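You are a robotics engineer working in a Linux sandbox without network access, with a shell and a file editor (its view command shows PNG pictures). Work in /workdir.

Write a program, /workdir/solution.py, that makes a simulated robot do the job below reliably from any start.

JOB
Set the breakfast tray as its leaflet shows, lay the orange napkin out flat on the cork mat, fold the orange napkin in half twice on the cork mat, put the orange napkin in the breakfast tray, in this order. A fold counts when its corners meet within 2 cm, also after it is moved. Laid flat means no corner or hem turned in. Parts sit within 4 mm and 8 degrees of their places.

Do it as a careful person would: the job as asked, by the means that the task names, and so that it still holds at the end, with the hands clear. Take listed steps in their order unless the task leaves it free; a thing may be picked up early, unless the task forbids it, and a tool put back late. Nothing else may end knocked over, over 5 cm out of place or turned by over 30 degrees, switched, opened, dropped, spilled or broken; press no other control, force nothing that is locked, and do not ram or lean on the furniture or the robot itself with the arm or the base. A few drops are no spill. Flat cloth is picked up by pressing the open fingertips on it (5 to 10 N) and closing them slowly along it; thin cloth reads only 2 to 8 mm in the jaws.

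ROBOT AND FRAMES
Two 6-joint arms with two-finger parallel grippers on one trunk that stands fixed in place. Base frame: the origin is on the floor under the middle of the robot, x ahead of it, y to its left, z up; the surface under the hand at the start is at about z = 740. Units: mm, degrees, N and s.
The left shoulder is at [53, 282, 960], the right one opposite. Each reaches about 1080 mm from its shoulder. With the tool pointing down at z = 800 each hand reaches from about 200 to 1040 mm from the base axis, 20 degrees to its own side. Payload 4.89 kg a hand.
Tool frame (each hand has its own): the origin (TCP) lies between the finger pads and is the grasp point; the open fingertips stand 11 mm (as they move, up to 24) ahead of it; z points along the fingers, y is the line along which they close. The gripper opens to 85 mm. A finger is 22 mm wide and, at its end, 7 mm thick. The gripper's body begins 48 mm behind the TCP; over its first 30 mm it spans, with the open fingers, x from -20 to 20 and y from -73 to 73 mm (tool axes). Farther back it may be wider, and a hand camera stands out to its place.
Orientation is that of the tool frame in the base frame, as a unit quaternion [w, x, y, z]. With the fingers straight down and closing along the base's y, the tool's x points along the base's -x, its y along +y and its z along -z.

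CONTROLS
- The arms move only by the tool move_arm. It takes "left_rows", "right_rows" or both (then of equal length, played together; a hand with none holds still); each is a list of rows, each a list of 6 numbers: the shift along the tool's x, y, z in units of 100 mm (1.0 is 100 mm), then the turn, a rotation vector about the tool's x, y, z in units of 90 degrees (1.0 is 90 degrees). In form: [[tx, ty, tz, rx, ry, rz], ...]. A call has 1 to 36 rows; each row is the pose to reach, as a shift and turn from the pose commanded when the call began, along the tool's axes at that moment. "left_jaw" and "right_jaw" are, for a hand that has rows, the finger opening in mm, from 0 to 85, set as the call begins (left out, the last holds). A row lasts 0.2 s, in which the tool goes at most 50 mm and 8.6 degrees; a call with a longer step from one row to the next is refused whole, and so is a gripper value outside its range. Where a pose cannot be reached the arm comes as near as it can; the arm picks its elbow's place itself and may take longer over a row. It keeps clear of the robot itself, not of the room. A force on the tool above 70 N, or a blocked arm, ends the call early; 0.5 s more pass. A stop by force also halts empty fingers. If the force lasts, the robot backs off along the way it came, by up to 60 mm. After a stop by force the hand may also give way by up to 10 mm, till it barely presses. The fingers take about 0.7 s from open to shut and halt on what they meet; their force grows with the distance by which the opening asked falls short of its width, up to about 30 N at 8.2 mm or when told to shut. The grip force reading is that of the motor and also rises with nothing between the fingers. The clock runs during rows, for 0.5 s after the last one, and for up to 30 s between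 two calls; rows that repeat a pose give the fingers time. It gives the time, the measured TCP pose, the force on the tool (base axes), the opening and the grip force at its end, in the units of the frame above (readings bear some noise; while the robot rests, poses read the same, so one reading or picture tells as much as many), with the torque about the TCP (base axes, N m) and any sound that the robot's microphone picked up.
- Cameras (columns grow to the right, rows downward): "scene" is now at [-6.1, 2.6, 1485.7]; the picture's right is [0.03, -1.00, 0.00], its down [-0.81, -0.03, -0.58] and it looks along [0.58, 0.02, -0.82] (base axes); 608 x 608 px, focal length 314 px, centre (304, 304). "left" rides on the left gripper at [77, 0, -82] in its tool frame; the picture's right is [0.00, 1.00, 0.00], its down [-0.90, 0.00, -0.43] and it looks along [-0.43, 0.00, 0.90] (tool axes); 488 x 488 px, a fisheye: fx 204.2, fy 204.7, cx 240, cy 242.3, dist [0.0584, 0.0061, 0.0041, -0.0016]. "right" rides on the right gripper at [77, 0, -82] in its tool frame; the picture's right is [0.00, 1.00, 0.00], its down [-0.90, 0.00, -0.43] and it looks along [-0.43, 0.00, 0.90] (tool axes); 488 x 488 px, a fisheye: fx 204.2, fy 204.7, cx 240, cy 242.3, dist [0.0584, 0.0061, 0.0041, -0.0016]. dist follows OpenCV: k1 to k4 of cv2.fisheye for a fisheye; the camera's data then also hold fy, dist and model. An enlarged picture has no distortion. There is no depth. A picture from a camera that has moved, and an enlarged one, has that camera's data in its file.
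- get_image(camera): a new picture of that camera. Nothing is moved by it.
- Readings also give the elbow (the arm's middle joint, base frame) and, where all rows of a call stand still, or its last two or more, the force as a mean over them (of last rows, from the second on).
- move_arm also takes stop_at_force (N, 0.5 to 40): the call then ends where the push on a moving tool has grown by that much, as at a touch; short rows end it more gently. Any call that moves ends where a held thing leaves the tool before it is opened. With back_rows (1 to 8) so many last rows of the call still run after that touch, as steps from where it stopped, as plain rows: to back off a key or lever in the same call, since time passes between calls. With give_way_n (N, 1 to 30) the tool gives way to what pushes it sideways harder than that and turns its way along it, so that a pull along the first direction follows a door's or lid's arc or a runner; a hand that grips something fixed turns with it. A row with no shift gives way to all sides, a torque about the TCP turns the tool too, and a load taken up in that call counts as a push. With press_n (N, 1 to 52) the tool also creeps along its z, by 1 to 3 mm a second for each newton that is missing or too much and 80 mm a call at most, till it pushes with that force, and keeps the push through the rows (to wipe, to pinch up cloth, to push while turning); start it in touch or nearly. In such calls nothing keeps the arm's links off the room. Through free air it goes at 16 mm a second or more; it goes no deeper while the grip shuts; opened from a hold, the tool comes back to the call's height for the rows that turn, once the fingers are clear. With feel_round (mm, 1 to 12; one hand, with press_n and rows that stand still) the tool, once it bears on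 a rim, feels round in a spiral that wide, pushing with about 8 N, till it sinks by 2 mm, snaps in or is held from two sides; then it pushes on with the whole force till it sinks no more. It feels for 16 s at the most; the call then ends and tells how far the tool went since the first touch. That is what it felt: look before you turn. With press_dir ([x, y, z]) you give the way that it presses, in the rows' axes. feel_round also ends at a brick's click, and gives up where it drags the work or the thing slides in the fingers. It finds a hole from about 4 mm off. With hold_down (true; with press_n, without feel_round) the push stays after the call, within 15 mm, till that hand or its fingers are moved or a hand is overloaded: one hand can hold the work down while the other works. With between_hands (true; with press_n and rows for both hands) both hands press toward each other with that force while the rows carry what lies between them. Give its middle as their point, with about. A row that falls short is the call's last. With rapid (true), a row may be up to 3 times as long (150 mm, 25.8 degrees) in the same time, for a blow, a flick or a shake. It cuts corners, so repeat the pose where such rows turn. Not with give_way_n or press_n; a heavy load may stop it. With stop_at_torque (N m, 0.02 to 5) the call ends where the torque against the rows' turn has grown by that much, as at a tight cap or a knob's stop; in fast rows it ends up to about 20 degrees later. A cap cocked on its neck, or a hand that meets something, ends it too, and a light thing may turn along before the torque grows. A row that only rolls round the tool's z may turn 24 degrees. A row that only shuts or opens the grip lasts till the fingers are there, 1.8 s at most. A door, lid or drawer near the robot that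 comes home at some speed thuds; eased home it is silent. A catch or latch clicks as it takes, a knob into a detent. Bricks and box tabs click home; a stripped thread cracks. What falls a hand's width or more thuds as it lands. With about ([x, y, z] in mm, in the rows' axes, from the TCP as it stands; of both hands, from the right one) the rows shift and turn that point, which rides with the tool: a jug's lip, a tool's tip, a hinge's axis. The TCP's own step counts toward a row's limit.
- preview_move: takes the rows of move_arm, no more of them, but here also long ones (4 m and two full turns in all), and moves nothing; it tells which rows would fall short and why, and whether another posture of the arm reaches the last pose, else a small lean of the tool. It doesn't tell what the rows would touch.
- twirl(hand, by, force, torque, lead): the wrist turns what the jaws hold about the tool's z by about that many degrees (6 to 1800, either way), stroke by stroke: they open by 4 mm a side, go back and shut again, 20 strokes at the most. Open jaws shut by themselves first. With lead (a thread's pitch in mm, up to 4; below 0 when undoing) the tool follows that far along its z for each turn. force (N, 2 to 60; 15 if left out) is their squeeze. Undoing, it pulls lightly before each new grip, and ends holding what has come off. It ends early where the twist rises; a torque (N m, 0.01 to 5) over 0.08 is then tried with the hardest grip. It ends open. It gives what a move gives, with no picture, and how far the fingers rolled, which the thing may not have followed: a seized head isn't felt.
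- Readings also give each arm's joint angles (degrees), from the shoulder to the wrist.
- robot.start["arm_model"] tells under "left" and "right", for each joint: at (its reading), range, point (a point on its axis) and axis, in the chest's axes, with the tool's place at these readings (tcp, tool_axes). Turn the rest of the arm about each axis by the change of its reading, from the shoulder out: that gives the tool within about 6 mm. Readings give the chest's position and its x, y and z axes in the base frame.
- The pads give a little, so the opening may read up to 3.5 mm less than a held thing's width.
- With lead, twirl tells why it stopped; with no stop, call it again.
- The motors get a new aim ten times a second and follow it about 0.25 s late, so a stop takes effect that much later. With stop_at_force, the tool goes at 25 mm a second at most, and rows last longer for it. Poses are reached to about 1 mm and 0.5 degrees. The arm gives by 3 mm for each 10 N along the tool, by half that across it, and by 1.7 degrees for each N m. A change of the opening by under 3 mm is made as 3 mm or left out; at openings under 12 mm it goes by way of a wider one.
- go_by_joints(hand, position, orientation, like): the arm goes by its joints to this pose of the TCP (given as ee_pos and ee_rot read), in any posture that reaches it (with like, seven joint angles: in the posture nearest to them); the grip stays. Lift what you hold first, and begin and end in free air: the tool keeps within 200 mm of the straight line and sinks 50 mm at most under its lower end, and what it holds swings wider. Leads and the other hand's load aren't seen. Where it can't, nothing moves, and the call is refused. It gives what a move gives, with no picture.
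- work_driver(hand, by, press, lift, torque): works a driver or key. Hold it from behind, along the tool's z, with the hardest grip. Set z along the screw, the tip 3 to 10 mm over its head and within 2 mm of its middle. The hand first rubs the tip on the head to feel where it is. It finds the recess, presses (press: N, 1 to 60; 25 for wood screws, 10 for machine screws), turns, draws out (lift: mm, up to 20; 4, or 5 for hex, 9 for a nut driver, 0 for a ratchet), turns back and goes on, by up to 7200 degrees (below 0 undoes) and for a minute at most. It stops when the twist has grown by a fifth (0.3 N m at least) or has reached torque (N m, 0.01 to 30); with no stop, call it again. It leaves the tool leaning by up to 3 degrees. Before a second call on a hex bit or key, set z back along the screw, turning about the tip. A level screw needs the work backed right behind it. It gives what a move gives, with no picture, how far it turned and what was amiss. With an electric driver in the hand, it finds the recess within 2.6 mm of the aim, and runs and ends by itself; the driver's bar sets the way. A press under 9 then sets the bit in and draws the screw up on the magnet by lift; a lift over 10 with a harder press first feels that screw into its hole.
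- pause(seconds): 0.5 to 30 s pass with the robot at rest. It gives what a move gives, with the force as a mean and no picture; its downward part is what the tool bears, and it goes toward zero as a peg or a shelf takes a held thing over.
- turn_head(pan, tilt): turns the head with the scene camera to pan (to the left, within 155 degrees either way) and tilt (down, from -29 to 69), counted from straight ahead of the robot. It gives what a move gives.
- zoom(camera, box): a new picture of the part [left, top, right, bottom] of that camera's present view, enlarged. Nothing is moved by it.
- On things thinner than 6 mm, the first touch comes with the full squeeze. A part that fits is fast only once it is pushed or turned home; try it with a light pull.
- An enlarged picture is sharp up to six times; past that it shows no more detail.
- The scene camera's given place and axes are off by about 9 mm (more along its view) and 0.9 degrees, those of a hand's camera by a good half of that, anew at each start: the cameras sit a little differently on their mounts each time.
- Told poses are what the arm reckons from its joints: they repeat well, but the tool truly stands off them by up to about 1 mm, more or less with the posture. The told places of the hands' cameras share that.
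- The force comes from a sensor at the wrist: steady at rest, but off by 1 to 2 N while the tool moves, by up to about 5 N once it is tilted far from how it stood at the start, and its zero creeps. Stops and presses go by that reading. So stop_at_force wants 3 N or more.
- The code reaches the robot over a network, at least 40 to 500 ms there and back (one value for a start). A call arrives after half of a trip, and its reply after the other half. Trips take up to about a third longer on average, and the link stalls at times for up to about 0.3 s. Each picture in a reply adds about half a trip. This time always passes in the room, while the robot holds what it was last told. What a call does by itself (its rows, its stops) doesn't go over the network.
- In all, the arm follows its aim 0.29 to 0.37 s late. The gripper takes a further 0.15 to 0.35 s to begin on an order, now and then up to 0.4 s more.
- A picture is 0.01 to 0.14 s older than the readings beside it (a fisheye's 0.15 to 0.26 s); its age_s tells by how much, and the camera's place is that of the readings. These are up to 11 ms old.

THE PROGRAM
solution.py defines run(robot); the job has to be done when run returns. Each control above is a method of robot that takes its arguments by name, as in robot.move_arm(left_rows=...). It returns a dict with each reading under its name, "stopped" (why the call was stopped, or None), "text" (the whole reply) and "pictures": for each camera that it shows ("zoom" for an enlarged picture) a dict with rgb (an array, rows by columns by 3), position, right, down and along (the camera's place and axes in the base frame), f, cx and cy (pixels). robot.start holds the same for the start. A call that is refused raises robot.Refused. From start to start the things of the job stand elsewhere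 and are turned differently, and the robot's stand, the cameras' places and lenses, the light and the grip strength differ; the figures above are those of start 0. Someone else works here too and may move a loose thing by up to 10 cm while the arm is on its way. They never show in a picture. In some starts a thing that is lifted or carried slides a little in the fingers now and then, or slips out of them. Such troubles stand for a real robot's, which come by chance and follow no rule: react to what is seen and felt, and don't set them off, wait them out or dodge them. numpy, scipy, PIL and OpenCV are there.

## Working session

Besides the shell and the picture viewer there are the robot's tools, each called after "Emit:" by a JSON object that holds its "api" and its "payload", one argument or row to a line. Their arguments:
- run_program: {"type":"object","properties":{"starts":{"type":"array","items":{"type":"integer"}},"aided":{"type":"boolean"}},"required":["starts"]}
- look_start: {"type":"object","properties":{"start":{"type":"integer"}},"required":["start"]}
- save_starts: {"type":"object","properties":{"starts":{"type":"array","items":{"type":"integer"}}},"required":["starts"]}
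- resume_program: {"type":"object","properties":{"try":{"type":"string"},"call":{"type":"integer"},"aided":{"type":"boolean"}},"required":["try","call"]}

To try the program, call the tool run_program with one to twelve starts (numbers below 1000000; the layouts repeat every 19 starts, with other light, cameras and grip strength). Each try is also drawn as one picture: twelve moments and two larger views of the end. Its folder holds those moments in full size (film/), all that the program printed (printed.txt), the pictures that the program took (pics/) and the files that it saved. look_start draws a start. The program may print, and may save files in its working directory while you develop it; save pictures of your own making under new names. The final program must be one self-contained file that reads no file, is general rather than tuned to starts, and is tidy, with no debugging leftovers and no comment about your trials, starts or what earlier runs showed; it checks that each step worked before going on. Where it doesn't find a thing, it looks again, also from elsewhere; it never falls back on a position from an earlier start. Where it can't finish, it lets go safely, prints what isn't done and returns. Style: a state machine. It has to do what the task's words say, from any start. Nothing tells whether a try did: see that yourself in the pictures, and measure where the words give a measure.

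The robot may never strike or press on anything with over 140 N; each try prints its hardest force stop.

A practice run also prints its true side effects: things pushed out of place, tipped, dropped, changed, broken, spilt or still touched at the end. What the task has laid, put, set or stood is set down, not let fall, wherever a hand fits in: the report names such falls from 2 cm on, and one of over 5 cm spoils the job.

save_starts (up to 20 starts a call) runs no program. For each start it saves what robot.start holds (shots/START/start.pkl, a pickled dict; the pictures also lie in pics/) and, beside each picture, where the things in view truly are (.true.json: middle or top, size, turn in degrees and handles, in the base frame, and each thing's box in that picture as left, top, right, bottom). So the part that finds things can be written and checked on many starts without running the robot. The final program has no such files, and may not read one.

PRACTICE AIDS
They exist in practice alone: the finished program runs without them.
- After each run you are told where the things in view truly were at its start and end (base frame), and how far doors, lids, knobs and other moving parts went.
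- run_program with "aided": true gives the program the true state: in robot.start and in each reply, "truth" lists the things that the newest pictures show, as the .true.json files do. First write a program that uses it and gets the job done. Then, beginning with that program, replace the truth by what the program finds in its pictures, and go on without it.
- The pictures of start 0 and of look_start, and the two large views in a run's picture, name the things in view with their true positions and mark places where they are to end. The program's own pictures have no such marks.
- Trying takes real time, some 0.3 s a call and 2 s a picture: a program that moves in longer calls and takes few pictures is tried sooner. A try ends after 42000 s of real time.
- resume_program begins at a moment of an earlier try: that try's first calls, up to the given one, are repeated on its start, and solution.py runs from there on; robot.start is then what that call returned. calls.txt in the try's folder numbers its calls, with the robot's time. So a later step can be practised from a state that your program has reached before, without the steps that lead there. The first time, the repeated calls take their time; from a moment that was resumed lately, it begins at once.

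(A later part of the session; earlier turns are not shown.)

```bash
cd /workdir/dev; sed -n 1,420p p7_napkin.py
```

```text
PINCH_OPENING = 52.0
PINCH_FORCE = 7.0

# depth: how far inside the cloth's outline the middle of the open fingers comes down.
# sweep: the inner finger stays put while the outer one sweeps all layers into the jaws.
Pinch = namedtuple("Pinch", "opening depth sweep")
ON_TOP = Pinch(42.0, 0.0, False)
AT_CORNER = Pinch(52.0, 20.0, False)
ALL_LAYERS_AT_EDGE = Pinch(40.0, 15.5, True)
ALL_LAYERS_AT_CORNER = Pinch(48.0, 19.5, True)

FLAP = 18.0
EDGE_INSET = 8.0
RIDGE = 16.0
LOWER_HALF_EXTRA = 8.0
FLAP_OVERSHOOT = 3.0


def gathered(pinch):
    """How much of the cloth lies beyond the hold that a pinch gives."""
    return pinch.depth + pinch.opening / 2


def beside(edge, inset=EDGE_INSET):
    """The place, just inside an edge, for a pinch that closes along that edge."""
    return Corner(edge.tip + inset * heading(edge.inward), edge.inward + 90)


def turned_to(yaw, closing):
    """The hand's heading nearest to `yaw` at which its fingers close along the bearing `closing`."""
    return yaw + wrap(closing - 90.0 - yaw, 180.0)


def poised(hand, hold, opening, height):
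    """The pose that has both fingertips at the same height above a hold."""
    down = leaning(hand, hold, opening, level_tips=True)
    return within_reach(hand, Pose(down.p + (height + 11 * abs(down.R[2, 0])) * UP, down.R))


class ClothHandling(TraySetting):
    """The moves by which the hands watch, pinch, carry and lay the napkin."""

    def __init__(self, body):
        super().__init__(body)
        self.holds = {}

    def effort(self, tips):
        """How awkward it is to have the fingertips at {hand: place}."""
        cost = sum(strain(hand, tip) ** 2 / 50 + 0.01 * norm(tip - shoulder(hand)) for hand, tip in tips.items())
        if len(tips) == 2:
            outward = bearing(sum(unit(tip - shoulder(hand)) for hand, tip in tips.items()))
            cost += 4 * (wrap(bearing(tips["left"] - tips["right"]) - outward - 90) / 45) ** 8
        return cost

    def share_out(self, items, place=lambda item: item):
        """Gives one or two items to the hands that reach their places best."""
        options = [dict(zip(hands, items)) for hands in itertools.permutations(SIDE, len(items))]
        return min(options, key=lambda option: self.effort({hand: place(option[hand]) for hand in option}))

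    def best_hand(self, *places):
        return min((hand for hand in SIDE if hand not in self.holds),
                   key=lambda hand: sum(self.effort({hand: place}) for place in places))

    def approach(self, goals, jaws):
        """Brings hands to their goals, once an idle hand is out of their way."""
        idle = {hand: self.parking(hand) for hand in SIDE if hand not in goals and hand not in self.holds}
        return (self.body.travel({**idle, **goals}, HOVER_Z, jaws=jaws, settle=2)
                or all(self.body.travel(group, HOVER_Z, settle=2) for group in (idle, goals) if group))

    def watch(self, around, half):
        """The napkin as a free hand sees it from above, or None."""
        hand = self.best_hand(around)
        yaw = bearing(around - shoulder(hand))
        self.approach({hand: camera_over(hand, at_height(around, TABLE_Z + 1.2 * half), yaw)}, 85)
        return find_cloth(self.body.zoom(hand, circle(around, half)), around, 1.3 * half)

    def surface(self, point):
        return at_height(point, MAT_Z if self.mat.outside_by(point) < 0
                         else TRAY_FLOOR_Z if self.tray.outside_by(point) < 0 else TABLE_Z)

    def pinch(self, corners, kind, look=False):
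        """Pinches the cloth at {hand: corner}; tells whether every hand has got it."""
        body, opening = self.body, kind.opening
        sweep, steps = (opening / 2, 3) if kind.sweep else (0.0, 1)

        def hold(hand, further=0.0):
            corner = corners[hand]
            easy = bearing(corner.tip - shoulder(hand))
            if len(corners) == 2:
                easy += 0.7 * wrap(bearing(SIDE[hand] * (corners["right"].tip - corners["left"].tip)) - easy)
            tip = self.surface(corner.tip + (kind.depth + further) * heading(corner.inward))
            return Hold(tip, turned_to(easy, corner.inward))

        def pose(hand, height):
            place, turn = poised(hand, hold(hand), opening, height)
            outer_finger_down = spin(heading(corners[hand].inward - 90), 1.5 * kind.sweep)
            return Pose(place, outer_finger_down @ turn)

        if not self.approach({hand: pose(hand, 110 if look else 45) for hand in corners}, opening):
            return False
        if look:
            views = {hand: find_cloth(body.zoom(hand, circle(corner.tip, 65)), corner.tip, 90)
                     for hand, corner in corners.items()}
            corners = {hand: cloth and cloth.same_corner(corners[hand]) for hand, cloth in views.items()}
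        if not (all(corners.values()) and body.move({hand: [pose(hand, 5)] for hand in corners}, speed=120)):
            return False
        body.stay(corners, 3, press_n=PINCH_FORCE)
        for jaws in np.linspace(opening, 0, steps + 1)[1:]:
            body.nudge({hand: sweep / steps * heading(corner.inward) for hand, corner in corners.items()},
                       3, jaws, press_n=PINCH_FORCE)
        self.holds.update({hand: hold(hand, sweep) for hand in corners})
        return self.gripping()

    def gripping(self):
        return all(self.body.opening(hand) > 0.4 for hand in self.holds)

    def carry(self, stages, speed=200.0):
        """Takes the holding hands through [{hand: hold}]; tells whether they still have the cloth."""
        paths = {hand: [] for hand in self.holds}
        for stage in stages:
            count = 1 + int(max(max(norm(stage[hand].tip - hold.tip) / (speed * ROW_SECONDS),
                                    abs(stage[hand].yaw - hold.yaw) / ROW_TURN) for hand, hold in self.holds.items()))
            for hand, hold in self.holds.items():
                steps = zip(*(np.linspace(now, then, count + 1) for now, then in zip(hold, stage[hand])))
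                paths[hand] += [leaning(hand, Hold(*step)) for step in steps][1:]
            self.holds = dict(stage)
        return self.body.move(paths, speed=245) and self.gripping()

    def lifted(self, height):
        return {hand: Hold(at_height(hold.tip, MAT_Z + height), hold.yaw) for hand, hold in self.holds.items()}

    def release(self, hands=SIDE):
        """Lowers the hands that still carry cloth, opens them, and lifts them off."""
        body = self.body
        hands = [hand for hand in hands if self.holds.pop(hand, None)]
        drops = {hand: MAT_Z + 50 - body.pose(hand).p[2] for hand in hands if body.opening(hand) > 0.4}
        if any(drop < -10 for drop in drops.values()):
            body.move({hand: [within_reach(hand, body.shifted(hand, drop * UP))] for hand, drop in drops.items()}, 150)
        if hands:
            body.stay(hands, 2, jaws=PINCH_OPENING)
            body.move({hand: [body.raised(hand, HOVER_Z - 50)] for hand in hands}, speed=100)

    def smooth_out(self, way):
        """Undoes the pinches: the fingers open pressing on the cloth, and so draw it flat as they move on."""
        holds, self.holds = self.holds, {}
        self.body.move({hand: [poised(hand, Hold(self.surface(tip), yaw), 0, 2)] for hand, (tip, yaw) in holds.items()})
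        self.body.stay(holds, 2, press_n=PINCH_FORCE)
        for jaws in (28, PINCH_OPENING):
            self.body.nudge(dict.fromkeys(holds, 20 * heading(way)), 4, jaws, press_n=PINCH_FORCE)
        self.body.nudge(dict.fromkeys(holds, 25 * UP), 2)

    def stroke(self, starts, ways, length, height, opening):
        """Brushes the cloth with the fingers from {hand: hold} along {hand: bearing}, just clear of it."""
        def pose(hand, along):
            tip, yaw = starts[hand]
            hold = Hold(at_height(tip + along * heading(ways[hand]), MAT_Z + height), yaw)
            pose = leaning(hand, hold, opening)
            return Pose(pose.p + np.abs(pose.R[2, :2]) @ (11, opening / 2 + 7) * UP, pose.R)

        self.body.move({hand: [pose(hand, 0), pose(hand, length)] for hand in starts}, speed=50)

    def abreast(self, middle, way, width):
        """The places of the holding hands on either side of `middle`, across the bearing `way`."""
        if len(self.holds) == 1:
            return dict.fromkeys(self.holds, middle)
        return self.share_out([middle + side * width / 2 * heading(way + 90.0) for side in (-1, 1)])

    def lay_effort(self, tail, way, width, length, drag):
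        ends = self.abreast(tail + length * heading(way), way, width)
        starts = {hand: tip + (length + 15) * UP - (length + drag) * heading(way) for hand, tip in ends.items()}
        local = self.mat.local(np.array([*ends.values(), *starts.values()]))
        astray = np.maximum(np.maximum((-195, -185) - local, local - (210, 400)), 0)
        return self.effort(ends) + self.effort(starts) / 2 + np.sum(astray ** 2) / 10

    def plan_lay(self, width, length, drag, worker):
        """Where to leave the cloth's tail for the worker hand, and which way to draw it."""
        def cost(option):
            tail, way = option
            ends = self.abreast(tail + length * heading(way), way, width)
            tails = tail + np.outer((-30, 110), heading(way))
            widest = self.mat.local(tail + 0.5 * length * heading(way))
            return (self.lay_effort(tail, way, width, length, drag)
                    + 3 * self.effort({**ends, worker: tail}) + 0.05 * norm(tail - self.mat.centre)
                    + 5 * np.maximum(self.mat.outside_by(tails), 0).sum() + np.sum(np.minimum(widest + 50, 0) ** 2) / 5)

        spots = itertools.product(range(-120, 151, 30), repeat=2)
        return min(((self.mat.point(*spot, MAT_Z), self.mat.yaw + turn)
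                    for spot in spots for turn in range(0, 360, 15)), key=cost)

    def tauten(self):
        """Draws the hands apart till they feel the cloth between them; tells how much width that gained."""
        apart = unit(self.holds["left"].tip - self.holds["right"].tip)

        def wider(by):
            return {hand: Hold(tip + by / 2 * SIDE[hand] * apart, yaw) for hand, (tip, yaw) in self.holds.items()}

        def span():
            return (self.body.fingertips("left") - self.body.fingertips("right")) @ apart

        before = span()
        self.body.move({hand: [leaning(hand, hold)] for hand, hold in wider(130).items()}, speed=10, stop_at_force=3.5)
        gain = span() - before - 5
        self.holds = wider(gain)
        return gain

    def lay(self, tail, way, width, length, drag, slack=False, flap=0.0):
        """Lets the held cloth hang free, then draws it along `way` while lowering it.

        A flap that hangs in front is laid down backward, so that it isn't tucked under.
        """
        def stages(*path):
            return [{hand: Hold(tail + ahead * heading(way) + width / 2 * side + height * UP, yaws[hand])
                     for hand, side in sides.items()} for ahead, height in path]

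        head = tail + length * heading(way)
        sides = {hand: unit(tip - head) for hand, tip in self.abreast(head, way, width).items()}
        if len(sides) == 1:
            yaws = {hand: turned_to(bearing(head - shoulder(hand)), way) for hand in sides}
        else:
            turn = wrap(bearing(sides["left"]) - bearing(self.holds["left"].tip - self.holds["right"].tip))
            yaws = {hand: hold.yaw + turn for hand, hold in self.holds.items()}
        hanging, touching = (-drag, length + 20), (20 - drag / 2, length - 25)
        if not (self.carry([self.lifted(0.7 * length)]) and self.carry(stages(hanging) * 5)):
            return False
        if slack:
            width += self.tauten()
        if flap:
            landing = (length - drag / 2, flap + 15), (length + 4, flap + 12), (length - 14, 6)
        else:
            landing = (length - drag / 2, 25), (length - 15, 15), (length, 6)
        return self.carry(stages(hanging, touching, landing[0]), 130) and self.carry(stages(*landing[1:], landing[-1]), 80)


class NapkinSpreading(ClothHandling):
    """States that lay the napkin out flat on the mat."""

    def __init__(self, body):
        super().__init__(body)
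        self.cloth = self.expected = self.tail = None
        self.way = self.creased_side = 0.0

    def find_napkin(self):
        tries = self.attempt("find the napkin", 8)
        self.release()
        cloth = self.watch(self.mat.point(0, (260, 0, -300, 400)[tries % 4], MAT_Z), 300)
        if cloth is None:
            return self.find_napkin
        self.expected = cloth.centre
        return self.inspect_napkin

    def inspect_napkin(self):
        self.attempt("lay the napkin out flat", 24)
        self.release()
        self.cloth = cloth = self.watch(self.expected, 250)
        if cloth is None:
            return self.find_napkin
        self.expected, moved = cloth.centre, norm(cloth.centre - self.expected)
        if moved > 80:
            return self.inspect_napkin
        whole = (NAPKIN_SIDE - 12, NAPKIN_SIDE + 12)
        if cloth.measures(whole, whole, 9) and self.mat.outside_by(cloth.outline).max() < -3:
            return self.fold_once
        return self.take_sides if cloth.area > 0.45 * NAPKIN_SIDE ** 2 and cloth.hems() else self.take_heap

    def take_heap(self):
        hand = self.best_hand(self.cloth.centre)
        middle = Corner(self.cloth.centre, bearing(self.cloth.centre - shoulder(hand)) + 90)
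        return self.draw_out if self.pinch({hand: middle}, ON_TOP) else self.inspect_napkin

    def draw_out(self):
        """Hangs the napkin from one hand and lays it out long; a corner ends up as its tail."""
        length = 1.41 * NAPKIN_SIDE - gathered(AT_CORNER)
        (holder,), (worker,) = self.holds, set(SIDE) - set(self.holds)
        tail, way = self.plan_lay(0, length, 100, worker)
        self.expected = tail + 200 * heading(way)
        if not self.lay(tail, way, 0, length, 100):
            return self.inspect_napkin
        self.cloth = self.watch(tail + 80 * heading(way), 200)
        if self.cloth is None:
            return self.inspect_napkin
        self.tail = self.cloth.farthest_corner(-heading(way))
        return self.take_edge if norm(self.tail.tip - self.holds[holder].tip) > length - 40 else self.take_tail

    def take_tail(self):
        self.attempt("get hold of a corner of the napkin", 20)
        self.release()
        got = self.pinch({self.best_hand(self.tail.tip): self.tail}, AT_CORNER, look=True)
        return self.draw_out if got else self.inspect_napkin

    def take_edge(self):
        """With a corner held, hangs the napkin askew from a far edge, so that the next corner trails."""
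        cloth, hand = self.cloth, self.best_hand(self.tail.tip)
        runs = {way: cloth.straight_run(self.tail, way) for way in (-1, 1)}
        way = max(runs, key=runs.get)
        edge = cloth.corner((self.tail.index + way * max(runs[way] - 30, 65)) % len(cloth.outline))
        if not self.pinch({hand: beside(edge, 14)}, ON_TOP):
            return self.inspect_napkin
        width = norm(level(self.holds["left"].tip - self.holds["right"].tip)) - 20
        tail, way = self.plan_lay(width, 0.8 * NAPKIN_SIDE, 70, hand)
        self.expected = tail + 140 * heading(way)
        if not self.lay(tail, way, width, 0.8 * NAPKIN_SIDE, 70, slack=True):
            return self.inspect_napkin
        self.release([hand])
        self.cloth = self.watch(tail + 30 * heading(way), 190)
        self.tail = self.cloth and self.cloth.farthest_corner(-heading(way))
        (held,) = self.holds.values()
        return self.take_next_corner if self.tail and norm(self.tail.tip - held.tip) > 190 else self.inspect_napkin

    def take_next_corner(self):
        """Hangs the napkin by two neighbouring corners and lays it down, so that the opposite hem lies straight."""
        if self.pinch({self.best_hand(self.tail.tip): self.tail}, AT_CORNER, look=True):
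            inset = gathered(AT_CORNER) / 1.5
            lay = self.plan_square_lay(1, NAPKIN_SIDE - 2 * inset - 25, NAPKIN_SIDE - inset)
            self.way = self.creased_side = lay[1]
            self.lay(*lay, slack=True)
        return self.inspect_napkin

    def plan_square_lay(self, sense, width, length):
        """The easiest lay along the mat's axes that has the left hand on its left (sense 1) or its right (-1)."""
        def cost(lay):
            ends = self.abreast(lay[0] + length * heading(lay[1]), lay[1], width)
            return self.lay_effort(*lay) + 1e6 * (sense * (ends["left"] - ends["right"]) @ heading(lay[1] + 90) < 0)

        self.expected = self.mat.point(0, 0, MAT_Z)
        return min(((self.expected - NAPKIN_SIDE / 2 * heading(way), way, width, length, 50)
                    for way in self.mat.yaw + np.arange(0, 360, 90)), key=cost)

    def take_sides(self):
        """Hangs the napkin by its sides, away from the corners, and lays it down with its best hem leading."""
        def grips(hem):
            return self.share_out([beside(self.cloth.edge(side, FLAP + RIDGE)) for side in (hem[1::-1], hem[2:])],
                                  lambda grip: grip.tip)

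        def flaws(hem):
            awkward = self.effort({hand: grip.tip for hand, grip in grips(hem).items()})
            return (abs(norm(hem[2] - hem[1]) - NAPKIN_SIDE) + sum(map(self.cloth.gap_to, hem[1:3])) + 0.02 * awkward
                    + 10 * unit(hem[1] - hem[0]) @ heading(self.way))

        hem = min(self.cloth.hems(), key=flaws)
        if not self.pinch(grips(hem), ON_TOP):
            return self.inspect_napkin
        across = self.holds["left"].tip - self.holds["right"].tip
        sense = np.sign(np.cross(hem[1] - hem[0], across)[2])
        lay = self.plan_square_lay(sense, norm(across) - 8, NAPKIN_SIDE - FLAP - 2 * RIDGE)
        self.way = lay[1]
        self.creased_side += self.way - bearing(hem[1] - hem[0])
        if self.lay(*lay, slack=True, flap=FLAP):
            self.smooth_out(self.way)
        return self.inspect_napkin


class NapkinServing(NapkinSpreading):
    """States that fold the napkin and put it in the tray."""

    def __init__(self, body):
        super().__init__(body)
        self.closed_side = None

    def fold_once(self):
        """Pinches up both ends of the fold line, and lays the two hanging halves down on each other."""
        middles = self.cloth.sides().mean(1)
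        ends = min((self.share_out(line) for line in (middles[0::2], middles[1::2])), key=self.effort)
        across = ends["left"] - ends["right"]
        inset, half = 7.0, NAPKIN_SIDE / 2

        def cost(lay):
            crease = lay[0] + half * heading(lay[1])
            overhang = self.mat.outside_by(Slab((half, NAPKIN_SIDE, 0), *(lay[0] + crease)[:2] / 2, lay[1]).vertices())
            return (self.lay_effort(*lay) + 4 * self.effort({"right": crease}) + 30 * max(overhang.max() + 15, 0)
                    + 0.3 * abs(self.tray.local(crease)[0]) + 1000 * max(heading(lay[1]) @ self.tray.left, 0)
                    + 200 * heading(lay[1]) @ heading(self.creased_side))

        forward = self.mat.yaw + 90 * round(wrap(bearing(across) - 90 - self.mat.yaw) / 90)
        lay = min(((self.mat.point(*spot, MAT_Z), way, norm(across) - 2 * inset, half - RIDGE, 70)
                   for spot in itertools.product(range(-160, 161, 20), repeat=2) for way in (forward, forward + 180)),
                  key=cost)
        tail, way = lay[:2]
        closing = way + wrap(bearing(across) - 90 - way, 180.0)
        grips = {hand: Corner(end - SIDE[hand] * inset * unit(across) - LOWER_HALF_EXTRA / 2 * heading(closing), closing)
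                 for hand, end in ends.items()}
        if not (self.pinch(grips, ON_TOP) and self.lay(*lay)):
            return self.inspect_napkin
        self.release()
        self.closed_side, self.expected = heading(way), tail + half / 2 * heading(way)
        self.cloth = self.watch(self.expected, 210)
        folded = self.cloth and self.cloth.measures((half - 9, half + 6), (NAPKIN_SIDE - 11, NAPKIN_SIDE + 14), 12)
        return self.fold_twice if folded else self.inspect_napkin

    def fold_twice(self):
        """Takes one end of the folded strip by its middle, and turns it over onto the other end."""
        ends = sorted(self.cloth.sides(), key=lambda side: norm(side[1] - side[0]))[:2]
        ends = [side[np.argsort(side @ self.closed_side)] for side in ends]
        first, last = sorted((self.cloth.edge(side, 68) for side in ends),
                             key=lambda edge: (self.tray.left + 0.3 * self.tray.ahead) @ edge.tip)
        goal = last.tip + (gathered(ALL_LAYERS_AT_EDGE) - FLAP_OVERSHOOT) * heading(last.inward)
        hand = self.best_hand(first.tip, goal)
        if not self.pinch({hand: first}, ALL_LAYERS_AT_EDGE):
            return self.inspect_napkin
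        start, yaw = self.holds[hand]
        arc = [{hand: Hold(start + share * (goal - start) + height * UP, yaw)}
               for share, height in ((0.08, 30), (0.35, 95), (0.6, 100), (0.8, 60), (0.95, 25), (1, 8), (1, 8))]
        if not (self.carry(arc[:1], 100) and self.carry(arc[1:4], 100) and self.carry(arc[4:], 80)):
            return self.inspect_napkin
        self.release()
        self.closed_side = unit(self.closed_side + heading(last.inward))
        self.expected = last.tip + NAPKIN_SIDE / 4 * heading(last.inward)
        self.flatten(hand, min(self.cloth.frame(), key=lambda corner: corner @ self.closed_side))
        return self.check_square

    def flatten(self, hand, corner):
        """Brushes the loose corners outward with shut fingers, and presses them down."""
        out = bearing(-self.closed_side)
        start = Hold(corner - 70 * heading(out), turned_to(bearing(corner - shoulder(hand)), out))
        self.body.travel({hand: leaning(hand, Hold(start.tip + 35 * UP, start.yaw))}, HOVER_Z - 50, jaws=0)
        self.stroke({hand: start}, {hand: out}, 63, 6, 0)
        self.body.stay([hand], 8, press_n=PINCH_FORCE)
        self.body.move({hand: [self.body.raised(hand, HOVER_Z - 70)]}, speed=60)

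    def is_square(self):
```

```bash
cd /workdir/dev; sed -n 420,450p p7_napkin.py; cat p4_cloth.py; cat dbg.py e5.py e6.py e7.py; cat mk rs lg ../mk ../rs ../lg 2>/dev/null
```

```text
    def is_square(self):
        side = (NAPKIN_SIDE / 2 - 12, NAPKIN_SIDE / 2 + 12)
        return self.cloth is not None and self.cloth.measures(side, side, 16)

    def check_square(self):
        self.cloth = self.watch(self.expected, 160)
        return self.serve if self.is_square() else self.inspect_napkin

    def serve(self):
        """Draws the folded napkin by its closed corner, low over the rim and into the tray."""
        self.attempt("put the napkin in the tray", 6)
        frame = self.cloth.frame()
        out = unit(max(frame, key=lambda corner: corner @ self.closed_side) - frame.mean(0))
        tip = frame.mean(0) + out * ((self.cloth.outline - frame.mean(0)) @ out).max()
        if self.pinch({"right": Corner(tip, bearing(-out))}, ALL_LAYERS_AT_CORNER):
            start, yaw = self.holds["right"]
            final_yaw = yaw + wrap(self.tray.yaw - 90 - bearing(out))
            stages = [{"right": Hold(self.tray.point(0, left, MAT_Z + height), final_yaw)}
                      for left, height in ((270, 45), (120, 45), (40, 40), (-30, 12))
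                      if left < max(self.tray.local(start)[1] - 50, 0)]
            if self.carry([self.lifted(20)], 100) and self.carry(stages, 80):
                self.closed_side = -self.tray.left
            self.expected = at_height(self.body.pose("right").p - 65 * self.closed_side, TRAY_FLOOR_Z)
        self.release()
        return self.check_served

    def check_served(self):
        self.cloth = self.watch(self.expected, 160)
        if not self.is_square():
            return self.inspect_napkin
        return self.serve if self.tray.outside_by(self.cloth.outline).max() > 0 else None

# ------------------------------------------------------------------ napkin

NAPKIN_SIDE = 292.0

# inward: the bearing that halves the corner's angle; index: its place on the outline.
Corner = namedtuple("Corner", "tip inward angle index", defaults=(180.0, 0))


class Cloth:
    """The napkin's outline on the mat's level, as points 1 mm apart that run anticlockwise."""

    def __init__(self, outline):
        closed = np.vstack([outline, outline[:1]])
        if cv2.contourArea(np.float32(outline[:, :2]), oriented=True) < 0:
            closed = closed[::-1]
        along = np.r_[0, np.cumsum(norm(np.diff(closed, axis=0)))]
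        self.outline = np.column_stack([np.interp(np.arange(along[-1]), along, c) for c in closed.T])
        flat = np.float32(self.outline[:, :2])
        moments = cv2.moments(flat)
        self.area = moments["m00"]
        self.centre = vec(moments["m10"] / self.area, moments["m01"] / self.area, outline[0, 2])

    def stretch(self, index, first, last):
        return self.outline[(index + np.linspace(first, last, abs(last - first) + 1).astype(int)) % len(self.outline)]

    def bends(self, span=24):
        """The inner angle at each point of the outline."""
        before, after = (np.roll(self.outline, k, axis=0) - self.outline for k in (span, -span))
        return (bearing(before) - bearing(after)) % 360

    def corner(self, index):
        tip = self.outline[index]
        sides = [unit(self.stretch(index, 22 * k, 40 * k).mean(0) - self.stretch(index, 4 * k, 22 * k).mean(0))
                 for k in (-1, 1)]
        inward = unit(np.cross(UP, sides[1] - sides[0]))
        near = self.stretch(index, -10, 10)
        tip = tip + inward * ((near - tip) @ inward).min()
        return Corner(tip, bearing(inward), np.degrees(np.arccos(sides[0] @ sides[1])), index)

    def corners(self, widest=125):
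        bends = self.bends()
        sharpest = np.min([np.roll(bends, k) for k in range(-18, 19)], axis=0)
        return [self.corner(index) for index in np.flatnonzero((bends == sharpest) & (bends < widest))]

    def farthest_corner(self, direction):
        """The corner that stands out most that way; sharp ones count as farther."""
        return self.corner(int(np.argmax(self.outline @ direction - 0.4 * np.maximum(self.bends(), 95))))

    def same_corner(self, corner):
        """This outline's match for a corner, or a point of an edge, seen in another picture."""
        offsets = self.outline - corner.tip
        out = -offsets @ heading(corner.inward) - 0.4 * np.abs(offsets @ heading(corner.inward + 90))
        near = norm(offsets) < 25
        return self.corner(int(np.argmax(np.where(near, out, -np.inf)))) if near.any() else None

    def frame(self):
        """The corners, in turn, where the straight parts of a four-sided outline would meet."""
        yaw = cv2.minAreaRect(np.float32(self.outline[:, :2]))[2]
        marks = sorted(int(np.argmax(self.outline @ heading(yaw + turn))) for turn in (45, 135, 225, 315))
        lines = []
        for mark, length in zip(marks, np.diff(marks, append=marks[0] + len(self.outline))):
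            side = self.stretch(mark, int(0.12 * length), int(0.88 * length) + 2)
            dx, dy, x, y = cv2.fitLine(np.float32(side[:, :2]), cv2.DIST_L1, 0, 0.01, 0.01).ravel()
            lines.append(vec(-dy, dx, dy * x - dx * y))
        crossings = np.cross(np.roll(lines, 1, axis=0), lines)
        return np.array([at_height(p / (p[2] or 1e-9), self.centre[2]) for p in crossings])

    def gap_to(self, point):
        return norm(self.outline - point).min()

    def sides(self):
        frame = self.frame()
        return np.stack([frame, np.roll(frame, -1, axis=0)], 1)

    def measures(self, short, long, bluntness):
        """Whether the outline is a rectangle with sides in these ranges and no corner cut off by more."""
        frame = self.frame()
        lengths = np.sort(norm(frame - np.roll(frame, 1, axis=0)))
        return (short[0] < lengths[0] and lengths[1] < short[1] and long[0] < lengths[2] and lengths[3] < long[1]
                and abs(norm(frame[0] - frame[2]) - norm(frame[1] - frame[3])) < 20
                and max(map(self.gap_to, frame)) < bluntness
                and self.area > 0.96 * cv2.contourArea(np.float32(frame[:, :2])))

    def edge(self, side, along):
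        """The point of a side that lies `along` from its first end, as a place to pinch."""
        point, across = side[0] + along * unit(side[1] - side[0]), bearing(side[1] - side[0]) + 90.0
        inward = bearing(self.centre - side.mean(0))
        return Corner(self.outline[np.argmin(norm(self.outline - point))], inward + wrap(across - inward, 180.0))

    def hems(self):
        """The long straight sides, each as the frame's corners in turn with its own two in the middle."""
        def is_hem(ring):
            lengths = norm(np.diff(ring, axis=0))
            return (-70 < lengths[1] - NAPKIN_SIDE < 25 and 125 < lengths.min() and lengths.max() < 400
                    and max(map(self.gap_to, np.linspace(*ring[1:3], 7)[1:-1])) < 10)

        return list(filter(is_hem, (np.roll(self.frame(), k, axis=0) for k in range(4))))

    def straight_run(self, corner, way):
        """How far the outline runs on from a corner before it turns again."""
        ahead = np.roll(self.bends(), -corner.index)[way * np.arange(45, 130)]
        return 45 + int(np.argmin(ahead)) if ahead.min() < 150 else 130


def find_cloth(view, around, half):
    """The largest orange patch within `half` of a place, or None."""
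    plan = Plan(around, half, half / 500)
    mask = view.sample(255 * Colours(view.rgb).mask(-5, 24.5, 0.28), plan.points) > 127
    mask = cv2.morphologyEx(np.uint8(mask), cv2.MORPH_CLOSE, disc(2))
    found = outlines(cv2.morphologyEx(mask, cv2.MORPH_OPEN, disc(2)))
    if not found or cv2.contourArea(found[0]) * plan.step ** 2 < 400:
        return None
    return Cloth(plan.point(found[0][::4, 0]))


# ---- dev logging
import time, pickle, traceback
np.set_printoptions(precision=1, suppress=True, linewidth=200)
T0=time.time()
def LOG(*a):
    with open('log.txt','a') as f: print(*a,file=f)
class Spy:
    def __init__(s,r):
        s._r=r; s.start=r.start; s.Refused=r.Refused; s.n=0; s.truth=r.start.get('truth'); s.t=0; s.npic=0
        if 'left_ee_pos' not in s.start: s.start=s.pause(seconds=0.5)
    def thing(s,n,key='centre'): return next((t for t in s.truth or [] if t['name']==n and key in t),None)
    def __getattr__(s,name):
        def call(**k):
            r=getattr(s._r,name)(**k); s.n+=1; s.t=r.get('time_s',s.t)
            if r.get('truth'): s.truth=r['truth']
            m=f"  [{s.n} {s.t}s r{time.time()-T0:.0f}] {name} "+' '.join(f"{a.replace('left','l').replace('right','r')}={len(v) if a.endswith('rows') else (round(v,1) if isinstance(v,float) else v)}" for a,v in k.items() if a!='box')
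            for h in SIDE:
                if h+'_rows' in k and h+'_ee_pos' in r: m+=f" | {h[0]} {r[h+'_ee_pos']} o{r[h+'_opening']} g{r[h+'_gripper_force']} F{r[h+'_ft_force']}"
            if r['pictures']: s.npic+=1; m+=f' PIC{s.npic}'
            for l in r['text'].split('\n'):
                if not l.startswith(('time_s','left_','right_','chest','head','left joints','right joints','taken')) and 'has an f' not in l and l.strip(): m+='\n     TEXT '+l[:200]
            t=s.thing('orange napkin')
            if t and t.get('own_corners')!=s.__dict__.get('last'):
                s.last=t.get('own_corners'); m+=f"\n     nap {[[int(v) for v in c] for c in t['own_corners']]} {t.get('lies_open')} {t.get('top_z')}"
            LOG(m); return r
        return call
def traced(name,fmt=str):
    f=globals()[name]
    def g(*a,**k):
        r=f(*a,**k); LOG('    ->',name,fmt(r)); return r
    globals()[name]=g
traced('find_things',lambda r:[(t.kind,np.round(t.foot,1).tolist()) for t in r]); traced('triangulate'); traced('paleness')
traced('refine_slab',lambda r:(np.round(r[0].place,2).tolist(),round(r[1],2)))
def _cal(r):
    pickle.dump((r[0],r[1].place,r[2].place),open('cal.pkl','wb')); return ({k:np.round(v,3).tolist() for k,v in r[0].items()},np.round(r[1].place,2).tolist(),np.round(r[2].place,2).tolist(),round(r[3],2))
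traced('calibrate',_cal)
def drive(job,state,until=(),limit=1e9):
    try:
        while state is not None and state.__name__ not in until and job.body.robot.t<limit:
            LOG('STATE',state.__name__); STATE[0]=state.__name__; n=state.__name__; state=state()
            if n.startswith(('fold_once','check_s','inspect')) and job.cloth is not None: report(job,n)
    except Exception:
        LOG(traceback.format_exc()); print(traceback.format_exc()[-200:])
    return state

NPIC=[0]; STATE=['']
_fc=find_cloth
def find_cloth(view,around,half):
    cl=_fc(view,around,half); im=view.rgb.copy(); NPIC[0]+=1
    if cl:
        for c in cl.corners():
            a,b=np.int32(view.project(np.array([c.tip,c.tip-12*heading(c.inward)])))
            cv2.line(im,a,b,(0,255,0),2); cv2.putText(im,'%d'%c.angle,b,0,.6,(255,255,255),2)
        LOG('    -> cloth',NPIC[0],'area %.3f'%(cl.area/NAPKIN_SIDE**2),[(np.round(c.tip[:2]).tolist(),int(c.angle)) for c in cl.corners()] if half>100 else '')
    cv2.putText(im,STATE[0],(5,480),0,.8,(255,255,0),2)
    cv2.imwrite('c%02d%s.jpg'%(NPIC[0],'w' if half>100 else 'h'),im[...,::-1]); return cl

def snap(job,p,r=60):
    v=job.body.zoom('scene',circle(p,r)); NPIC[0]+=1; cv2.imwrite('c%02ds.jpg'%NPIC[0],v.rgb[...,::-1])
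def report(job,what):
    t=job.body.robot.thing('orange napkin'); cl=job.cloth; f=cl.frame()
    m=f"RESULT {what} sides {norm(f-np.roll(f,1,0))} gaps {np.array([cl.gap_to(p) for p in f])}"
    if t:
        C=np.array(t['own_corners']); m+=f" | open {t['lies_open']} top {t['top_z']} z {C[:,2]} d01,12,23,30,02,13 {np.array([norm(C[a]-C[b]) for a,b in ((0,1),(1,2),(2,3),(3,0),(0,2),(1,3))])}"
    LOG(m)
_tt=ClothHandling.tauten
def _tauten(job):
    g=_tt(job); LOG('    -> TAUT gain %.0f span %.0f'%(g,norm(job.holds['left'].tip-job.holds['right'].tip)),job.body.readings['left_ft_force'],job.body.readings['right_ft_force']); return g
ClothHandling.tauten=_tauten
class Job(TraySetting):
    def inspect_napkin(self): return None
def run(robot):
    spy=Spy(robot); job=Job(Body(spy)); drive(job,job.find_mat)
    job.body.travel({"right": camera_over("right", job.tray.point(-70,0,1020), job.tray.yaw)},900); job.body.look('right')
    for t in spy.truth or []:
        if 'tilt' in t: LOG('END',t['name'],t['centre'],t['tilt'],t['foot_top_z'])
def run(robot):
    global AT_CORNER
    if int(robot.start['left_ee_pos'][0]*10)%2: AT_CORNER=Pinch(42.,31.,False); LOG('STATE ONTOP')
    spy=Spy(robot); job=NapkinServing(Body(spy)); job.waiting=[]; drive(job,job.find_mat,limit=250)
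_so=ClothHandling.smooth_out
def _so2(job,way):
    for h,x in job.holds.items():
        v=job.body.zoom(h,circle(x.tip,70)); NPIC[0]+=1; cv2.imwrite('c%02dr.jpg'%NPIC[0],v.rgb[...,::-1])
    _so(job,way)
ClothHandling.smooth_out=_so2
def run(robot):
    spy,job=resumed(robot); job.expected=job.mat.point(0,0,MAT_Z); job.cloth=job.watch(job.expected,250)
    for k in range(3):
        s=drive(job,job.take_sides,until=('inspect_napkin',)); s=drive(job,s,until=('take_heap','take_sides','fold_once'))
        if s.__name__=='take_heap': break
    drive(job,s,until=('take_heap','take_sides','inspect_napkin'))
#!/bin/bash
cd /workdir/dev; cat "$@" > ../solution.py; python3 -m py_compile ../solution.py; date
#!/bin/bash
# ./rs TRYDIR driver.py : builds solution.py for resume_program with that try's calibration
cd /workdir
python3 - "$1" <<'P'
import pickle,sys
e,m,t=pickle.load(open('runs/%s/cal.pkl'%sys.argv[1],'rb'))
open('dev/res.py','w').write(f'''
def resumed(robot,cls=None):
    spy=Spy(robot); job=(cls or NapkinServing)(Body(spy)); job.waiting=[]
    e={{k:np.array(v) for k,v in {({k:v.tolist() for k,v in e.items()})}.items()}}
    job.body.errors.update(e); job.mat=Slab(MAT_SIZE,*{m.tolist()}); job.tray=Slab(TRAY_SIZE,*{t.tolist()}); job.facing=0.7*job.mat.yaw
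    pickle.dump((e,job.mat.place,job.tray.place),open('cal.pkl','wb'))
    for h in SIDE:
        if 0.4<job.body.opening(h)<12:
            p=job.body.pose(h); job.holds[h]=Hold(p.p+24*p.R[:,2],wrap(yaw_of(p)))
    job.cloth=Cloth(circle(job.mat.point(0,0,MAT_Z),100)); job.napkin=job.cloth.centre
    return spy,job
''')
P
./mk p1_base.py p2_see.py p3_parts.py p4_cloth.py p5_body.py p6_tray.py p7_napkin.py dbg.py res.py $2
#!/bin/bash
cut -c1-220 runs/$1/log.txt | sed 's/F\[[^]]*\]//g; s/move_arm//; s/_rows//g; s/\.[0-9]\([],]\)/\1/g; s/, /,/g; s/ r[0-9]*\]/]/; s/  */ /g' | grep -v 'camera='
```

```bash
cd /workdir/dev; cat p2_see.py p3_parts.py
```

```text
# ----------------------------------------------------- colours and outlines

class Colours:
    """A picture's colours, with the cast of its grey surfaces taken out."""

    def __init__(self, rgb):
        image = cv2.GaussianBlur(np.float32(rgb), (0, 0), 0.8)
        high, low = image.max(-1), image.min(-1)
        grey = image[(high - low < 0.22 * high) & (high > 60) & (high < 245)]
        if len(grey) > 2000:
            image /= np.median(grey / grey.mean(1, keepdims=True), axis=0)
        self.hue, self.saturation, self.value = cv2.split(cv2.cvtColor(image, cv2.COLOR_RGB2HSV))
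        self.image, self.light, self.warmth = image, image.mean(-1), image[..., 0] - image[..., 2]

    def mask(self, low_hue, high_hue, saturation):
        in_range = (self.hue - low_hue) % 360 < high_hue - low_hue
        return np.uint8(in_range & (self.saturation > saturation) & (self.value > 25))


def disc(radius):
    return cv2.getStructuringElement(cv2.MORPH_ELLIPSE, (2 * int(radius) + 1,) * 2)


def outlines(mask):
    found, _ = cv2.findContours(mask, cv2.RETR_EXTERNAL, cv2.CHAIN_APPROX_NONE)
    return sorted(found, key=cv2.contourArea, reverse=True)


def match_edges(view, image, vertices, reach, spacing=3.0):
    """Finds where `image` falls off within `reach` of a convex body's outline, its shaded foot left out.

    Gives the outline points as weights on the vertices, their outward normals,
    the matching pixels, and the share of the outline that was matched.
    """
    pixels = view.project(vertices)
    hull = cv2.convexHull(np.float32(pixels), returnPoints=False).ravel()
    weights, normals = [], []
    for a, b in zip(hull, np.roll(hull, -1)):
        side = pixels[b] - pixels[a]
        count = int(np.clip(norm(side) / spacing, 1, 120))
        part = np.zeros((count, len(vertices)))
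        part[:, b] = (np.arange(count) + 0.5) / count
        part[:, a] = 1 - part[:, b]
        normal = unit(vec(side[1], -side[0]))
        weights.append(part)
        normals.append(np.tile(normal * np.sign(normal @ (pixels[a] - pixels.mean(0))), (count, 1)))
    weights, normals = np.vstack(weights), np.vstack(normals)
    start = view.project(weights @ vertices)
    reach = max(1.5, reach * view.pixels_per_mm(vertices[:, 2].max()))
    steps = np.arange(-reach - 1, reach + 1.1, 0.5)
    fall = -np.gradient(sample(image, start[:, None] + steps[:, None] * normals[:, None]), axis=1)
    best = np.argmax(fall[:, 1:-1], axis=1) + 1
    before, peak, after = (fall[np.arange(len(best)), best + k] for k in (-1, 0, 1))
    offset = steps[best] + 0.25 * (after - before) / np.maximum(2 * peak - before - after, 1e-6)
    found = start + offset[:, None] * normals
    heights = weights @ vertices[:, 2]
    clear = (heights > vertices[:, 2].max() - 4) | (heights > TABLE_Z + 20)
    good = clear & (peak > 1.5) & (peak >= np.maximum(before, after)) & view.holds(found, 4)
    return weights[good], normals[good], found[good], good.sum() / max(clear.sum(), 1)


def fit_outlines(model, start, spread, reaches):
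    """Fits parameters so that the bodies of model(x) = [(view, image, vertices)] meet their edges.

    `spread` is how far each parameter is expected to stray from `start`.
    Gives the parameters and, for each body, the share of its outline that was seen.
    """
    x = start
    for reach in reaches:
        matches = [match_edges(*body, reach) for body in model(x)]

        def residuals(y):
            gaps = [np.sum((view.project(weights @ vertices) - pixels) * normals, 1)
                    for (view, _, vertices), (weights, normals, pixels, _) in zip(model(y), matches)]
            gaps = np.concatenate(gaps)
            soft = max(0.5, reach / 2)
            return np.r_[gaps / (1 + (gaps / soft) ** 2) ** 0.4, 2.0 * (y - start) / spread]

        x = least_squares(residuals, x, x_scale=spread, max_nfev=12).x
    return x, [match_edges(*body, 0.7)[3] for body in model(x)]


# ------------------------------------------------------------ mat and tray

def find_slab(view, size, around, facing):
    """The wood- or cork-coloured rectangle of this size that the view shows, or None."""
    plan = Plan(at_height(around, TABLE_Z + size[2] / 2), 800, 3.0)
    mask = view.sample(Colours(view.rgb).mask(20, 50, 0.3), plan.points)
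    mask = cv2.morphologyEx(cv2.morphologyEx(mask, cv2.MORPH_CLOSE, disc(1)), cv2.MORPH_OPEN, disc(11))
    best, least = None, 0.2
    for outline in outlines(mask):
        cell, sides, angle = cv2.minAreaRect(outline)
        if cv2.contourArea(outline) < 0.7 * sides[0] * sides[1]:
            continue
        yaw = facing + wrap(angle - facing, 90.0)
        if abs(wrap(yaw - angle, 180.0)) > 45:
            sides = sides[::-1]
        misfit = np.abs(np.log(vec(*sides) * plan.step / size[:2])).max()
        if misfit < least:
            best, least = Slab(size, *plan.point(cell)[:2], yaw), misfit
    return best


def refine_slab(view, slab, reaches=(12, 4, 1.5)):
    """The slab fitted to its edges in the view, and the share of them that was seen."""
    warmth = Colours(view.rgb).warmth
    place, seen = fit_outlines(lambda x: [(view, warmth, Slab(slab.size, *x).vertices())],
                               slab.place, vec(30, 30, 8), reaches)
    return Slab(slab.size, *place), seen[0]


def calibrate(pictures, mat, tray):
    """Fits the cameras' mounting errors and both slabs to pictures [(camera, picture)].

    Gives the errors by camera, the mat, the tray, and how much of the worse seen outline was matched.
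    """
    cameras = sorted({camera for camera, _ in pictures})
    warmths = [Colours(picture["rgb"]).warmth for _, picture in pictures]

    def unpack(x):
        return dict(zip(cameras, x[6:].reshape(-1, 6))), Slab(MAT_SIZE, *x[:3]), Slab(TRAY_SIZE, *x[3:6])

    def model(x):
        errors, *slabs = unpack(x)
        views = [View(picture, errors[camera]) for camera, picture in pictures]
        return [(view, warmth, slab.vertices()) for view, warmth in zip(views, warmths) for slab in slabs]

    start = np.r_[mat.place, tray.place, np.zeros(6 * len(cameras))]
    spread = np.r_[(30, 30, 5) * 2, (5, 5, 7, 0.6, 0.6, 0.6) * len(cameras)]
    x, seen = fit_outlines(model, start, spread, (22, 14, 7, 3, 1.5, 1))
    return (*unpack(x), min(max(seen[0::2]), max(seen[1::2])))


# ------------------------------------------------------------------- parts

# tips: the fingertips' height over the part's foot; hole: its place along the rack;
# seat: the height of its foot over the tray's floor. The order is the leaflet's.
Part = namedtuple("Part", "name kind tips hole seat")
PARTS = (
    Part("egg cup", "cup", 26.0, 80.5, 0.0),
    Part("boiled egg", "egg", 22.0, 80.5, 22.0),
    Part("jam jar", "jar", 22.0, 22.5, 0.0),
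    Part("salt pot", "pot", 25.0, -31.5, 0.0),
    Part("pepper pot", "pot", 25.0, -84.0, 0.0),
)
RACK_LINE = -119.0
RACK_DEPTH = 10.0

# mark: the height of the round feature by which a thing is found; hues: that feature's colour.
Shape = namedtuple("Shape", "radius height mark hues")
SHAPES = {
    "cup": Shape(24.0, 46.0, 46.0, (195, 235, 0.35)),
    "egg": Shape(20.4, 54.0, 27.0, (19, 31.5, 0.25)),
    "jar": Shape(19.5, 45.0, 45.0, (43, 58, 0.3)),
    "pot": Shape(16.0, 56.0, 56.0, None),
}
CAP_HOLES_RADIUS = 5.6

Thing = namedtuple("Thing", "kind foot")


def seat_of(part, tray):
    return tray.point(part.hole, RACK_LINE, TRAY_FLOOR_Z + part.seat)


def feature_vertices(kind, foot):
    """The egg's shell, or the top rim of any other thing."""
    shape = SHAPES[kind]
    if kind == "egg":
        a = np.linspace(0.0, np.pi, 21)
        profile = zip(shape.radius * np.sin(a) * (1 + 0.04 * np.cos(a)), shape.mark * (1 - np.cos(a)))
    else:
        profile = [(shape.radius, shape.height), (shape.radius, shape.height - (7 if kind == "jar" else 1))]
    return np.vstack([circle(foot + z * UP, radius, 36) for radius, z in profile])


def band_kernel(inner, outer, step):
    cells = np.arange(-int(outer / step), int(outer / step) + 1) * step
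    radius = np.hypot(*np.meshgrid(cells, cells))
    band = np.float32((radius >= inner) & (radius <= outer))
    return band / band.sum()


def band_mean(image, inner, outer, step):
    return cv2.filter2D(np.float32(image), -1, band_kernel(inner, outer, step))


def peaks(score, plan, least, count):
    """The best few places of a score map, at least 25 mm apart."""
    score = score.copy()
    for _ in range(count):
        _, best, _, cell = cv2.minMaxLoc(score)
        if best < least:
            return
        yield plan.point(cell)
        cv2.circle(score, cell, int(25 / plan.step), 0, -1)


def feature_image(colours, kind):
    if kind == "jar":
        return colours.image[..., 1] - colours.image[..., 2]
    return -colours.warmth if kind == "cup" else colours.warmth


def find_coloured(view, colours, kind, around, half):
    """The foot of the cup, egg or jar that stands on the level of `around`, or None."""
    shape = SHAPES[kind]
    plan = Plan(around + shape.mark * UP, half, 2.0)
    mask = view.sample(colours.mask(*shape.hues), plan.points)
    score = (band_mean(mask, 0, 0.9 * shape.radius, plan.step)
             - band_mean(mask, 1.25 * shape.radius, 1.7 * shape.radius, plan.step))
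    image = feature_image(colours, kind)
    for place in peaks(score, plan, 0.55, 3):
        xy, seen = fit_outlines(lambda x: [(view, image, feature_vertices(kind, at_height(x, around[2])))],
                                place[:2], vec(10, 10), (5, 2, 0.7))
        if seen[0] > 0.6:
            return at_height(xy, around[2])
    return None


def find_pots(view, colours, around, half):
    """The feet of the pots on the level of `around`, known by the six holes in their caps."""
    shade = -np.log(colours.light + 10)
    plan = Plan(around + SHAPES["pot"].mark * UP, half, 0.7)
    x, y = np.meshgrid(*[np.arange(-12, 13) * plan.step] * 2)
    pattern = np.exp(-(np.hypot(x, y) - CAP_HOLES_RADIUS) ** 2 / 1.5 + 6j * np.arctan2(y, x))
    pattern /= np.abs(pattern).sum()
    top = view.sample(shade, plan.points)
    score = np.hypot(cv2.filter2D(top, -1, pattern.real), cv2.filter2D(top, -1, pattern.imag))
    rim = circle(np.zeros(3), CAP_HOLES_RADIUS, 72)
    feet = []
    for place in peaks(score, plan, 0.02, 30):
        centres = Plan(place, 1.0, 0.1).points.reshape(-1, 3)
        rings = view.sample(shade, centres[:, None] + rim).reshape(-1, 6, 12)
        holes = rings - np.roll(rings, 6, axis=2)
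        centre, phase = np.unravel_index(np.argmax(holes.mean(1)), (len(centres), 12))
        depths = holes[centre, :, phase]
        if depths.min() > max(0.06, 0.45 * depths.mean()):
            feet.append(at_height(centres[centre], around[2]))
    return feet[:2]


def find_things(view, around, half, kinds=tuple(SHAPES)):
    """The things that stand upright on the level of `around`, within `half` of it."""
    colours = Colours(view.rgb)
    things = []
    for kind in kinds:
        feet = (find_pots(view, colours, around, half) if kind == "pot"
                else [find_coloured(view, colours, kind, around, half)])
        things += [Thing(kind, foot) for foot in feet if foot is not None]
    return things


def nearest(things, kind, place, within):
    """The foot of the thing of this kind that is nearest to `place`, or None."""
    feet = [thing.foot for thing in things if thing.kind == kind and norm(level(thing.foot - place)) < within]
    return min(feet, key=lambda foot: norm(foot - place), default=None)


def triangulate(sightings):
    """The point nearest to the rays [(view, a point on the ray)]."""
    rays = [unit(point - view.position) for view, point in sightings]
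    across = [np.eye(3) - np.outer(ray, ray) for ray in rays]
    return np.linalg.solve(sum(across), sum(a @ point for a, (_, point) in zip(across, sightings)))


def paleness(view, foot):
    """How light the side of a pot looks beside the table around it."""
    light = Colours(view.rgb).light
    facing = bearing(view.position - foot)
    wall = [foot + SHAPES["pot"].radius * heading(facing + turn) + z * UP
            for turn in range(-30, 31, 10) for z in range(8, 33, 4)]
    table = np.percentile(view.sample(light, circle(foot, 45)), 65)
    return float(np.median(view.sample(light, np.array(wall))) / table)


def finger_room(foot, yaw, opening, others, tray):
    """The least gap between the open fingers around `foot` and the other things."""
    marks = np.array([foot + a * heading(yaw) + side * (opening / 2 + b) * heading(yaw + 90.0)
                      for a in (-11, 0, 11) for b in (0, 13) for side in (-1, 1)])
    gaps = [norm((marks - other.foot)[:, :2]).min() - SHAPES[other.kind].radius for other in others]
    return min(gaps + [np.abs(tray.outside_by(marks) + 4).min() + 2])
```

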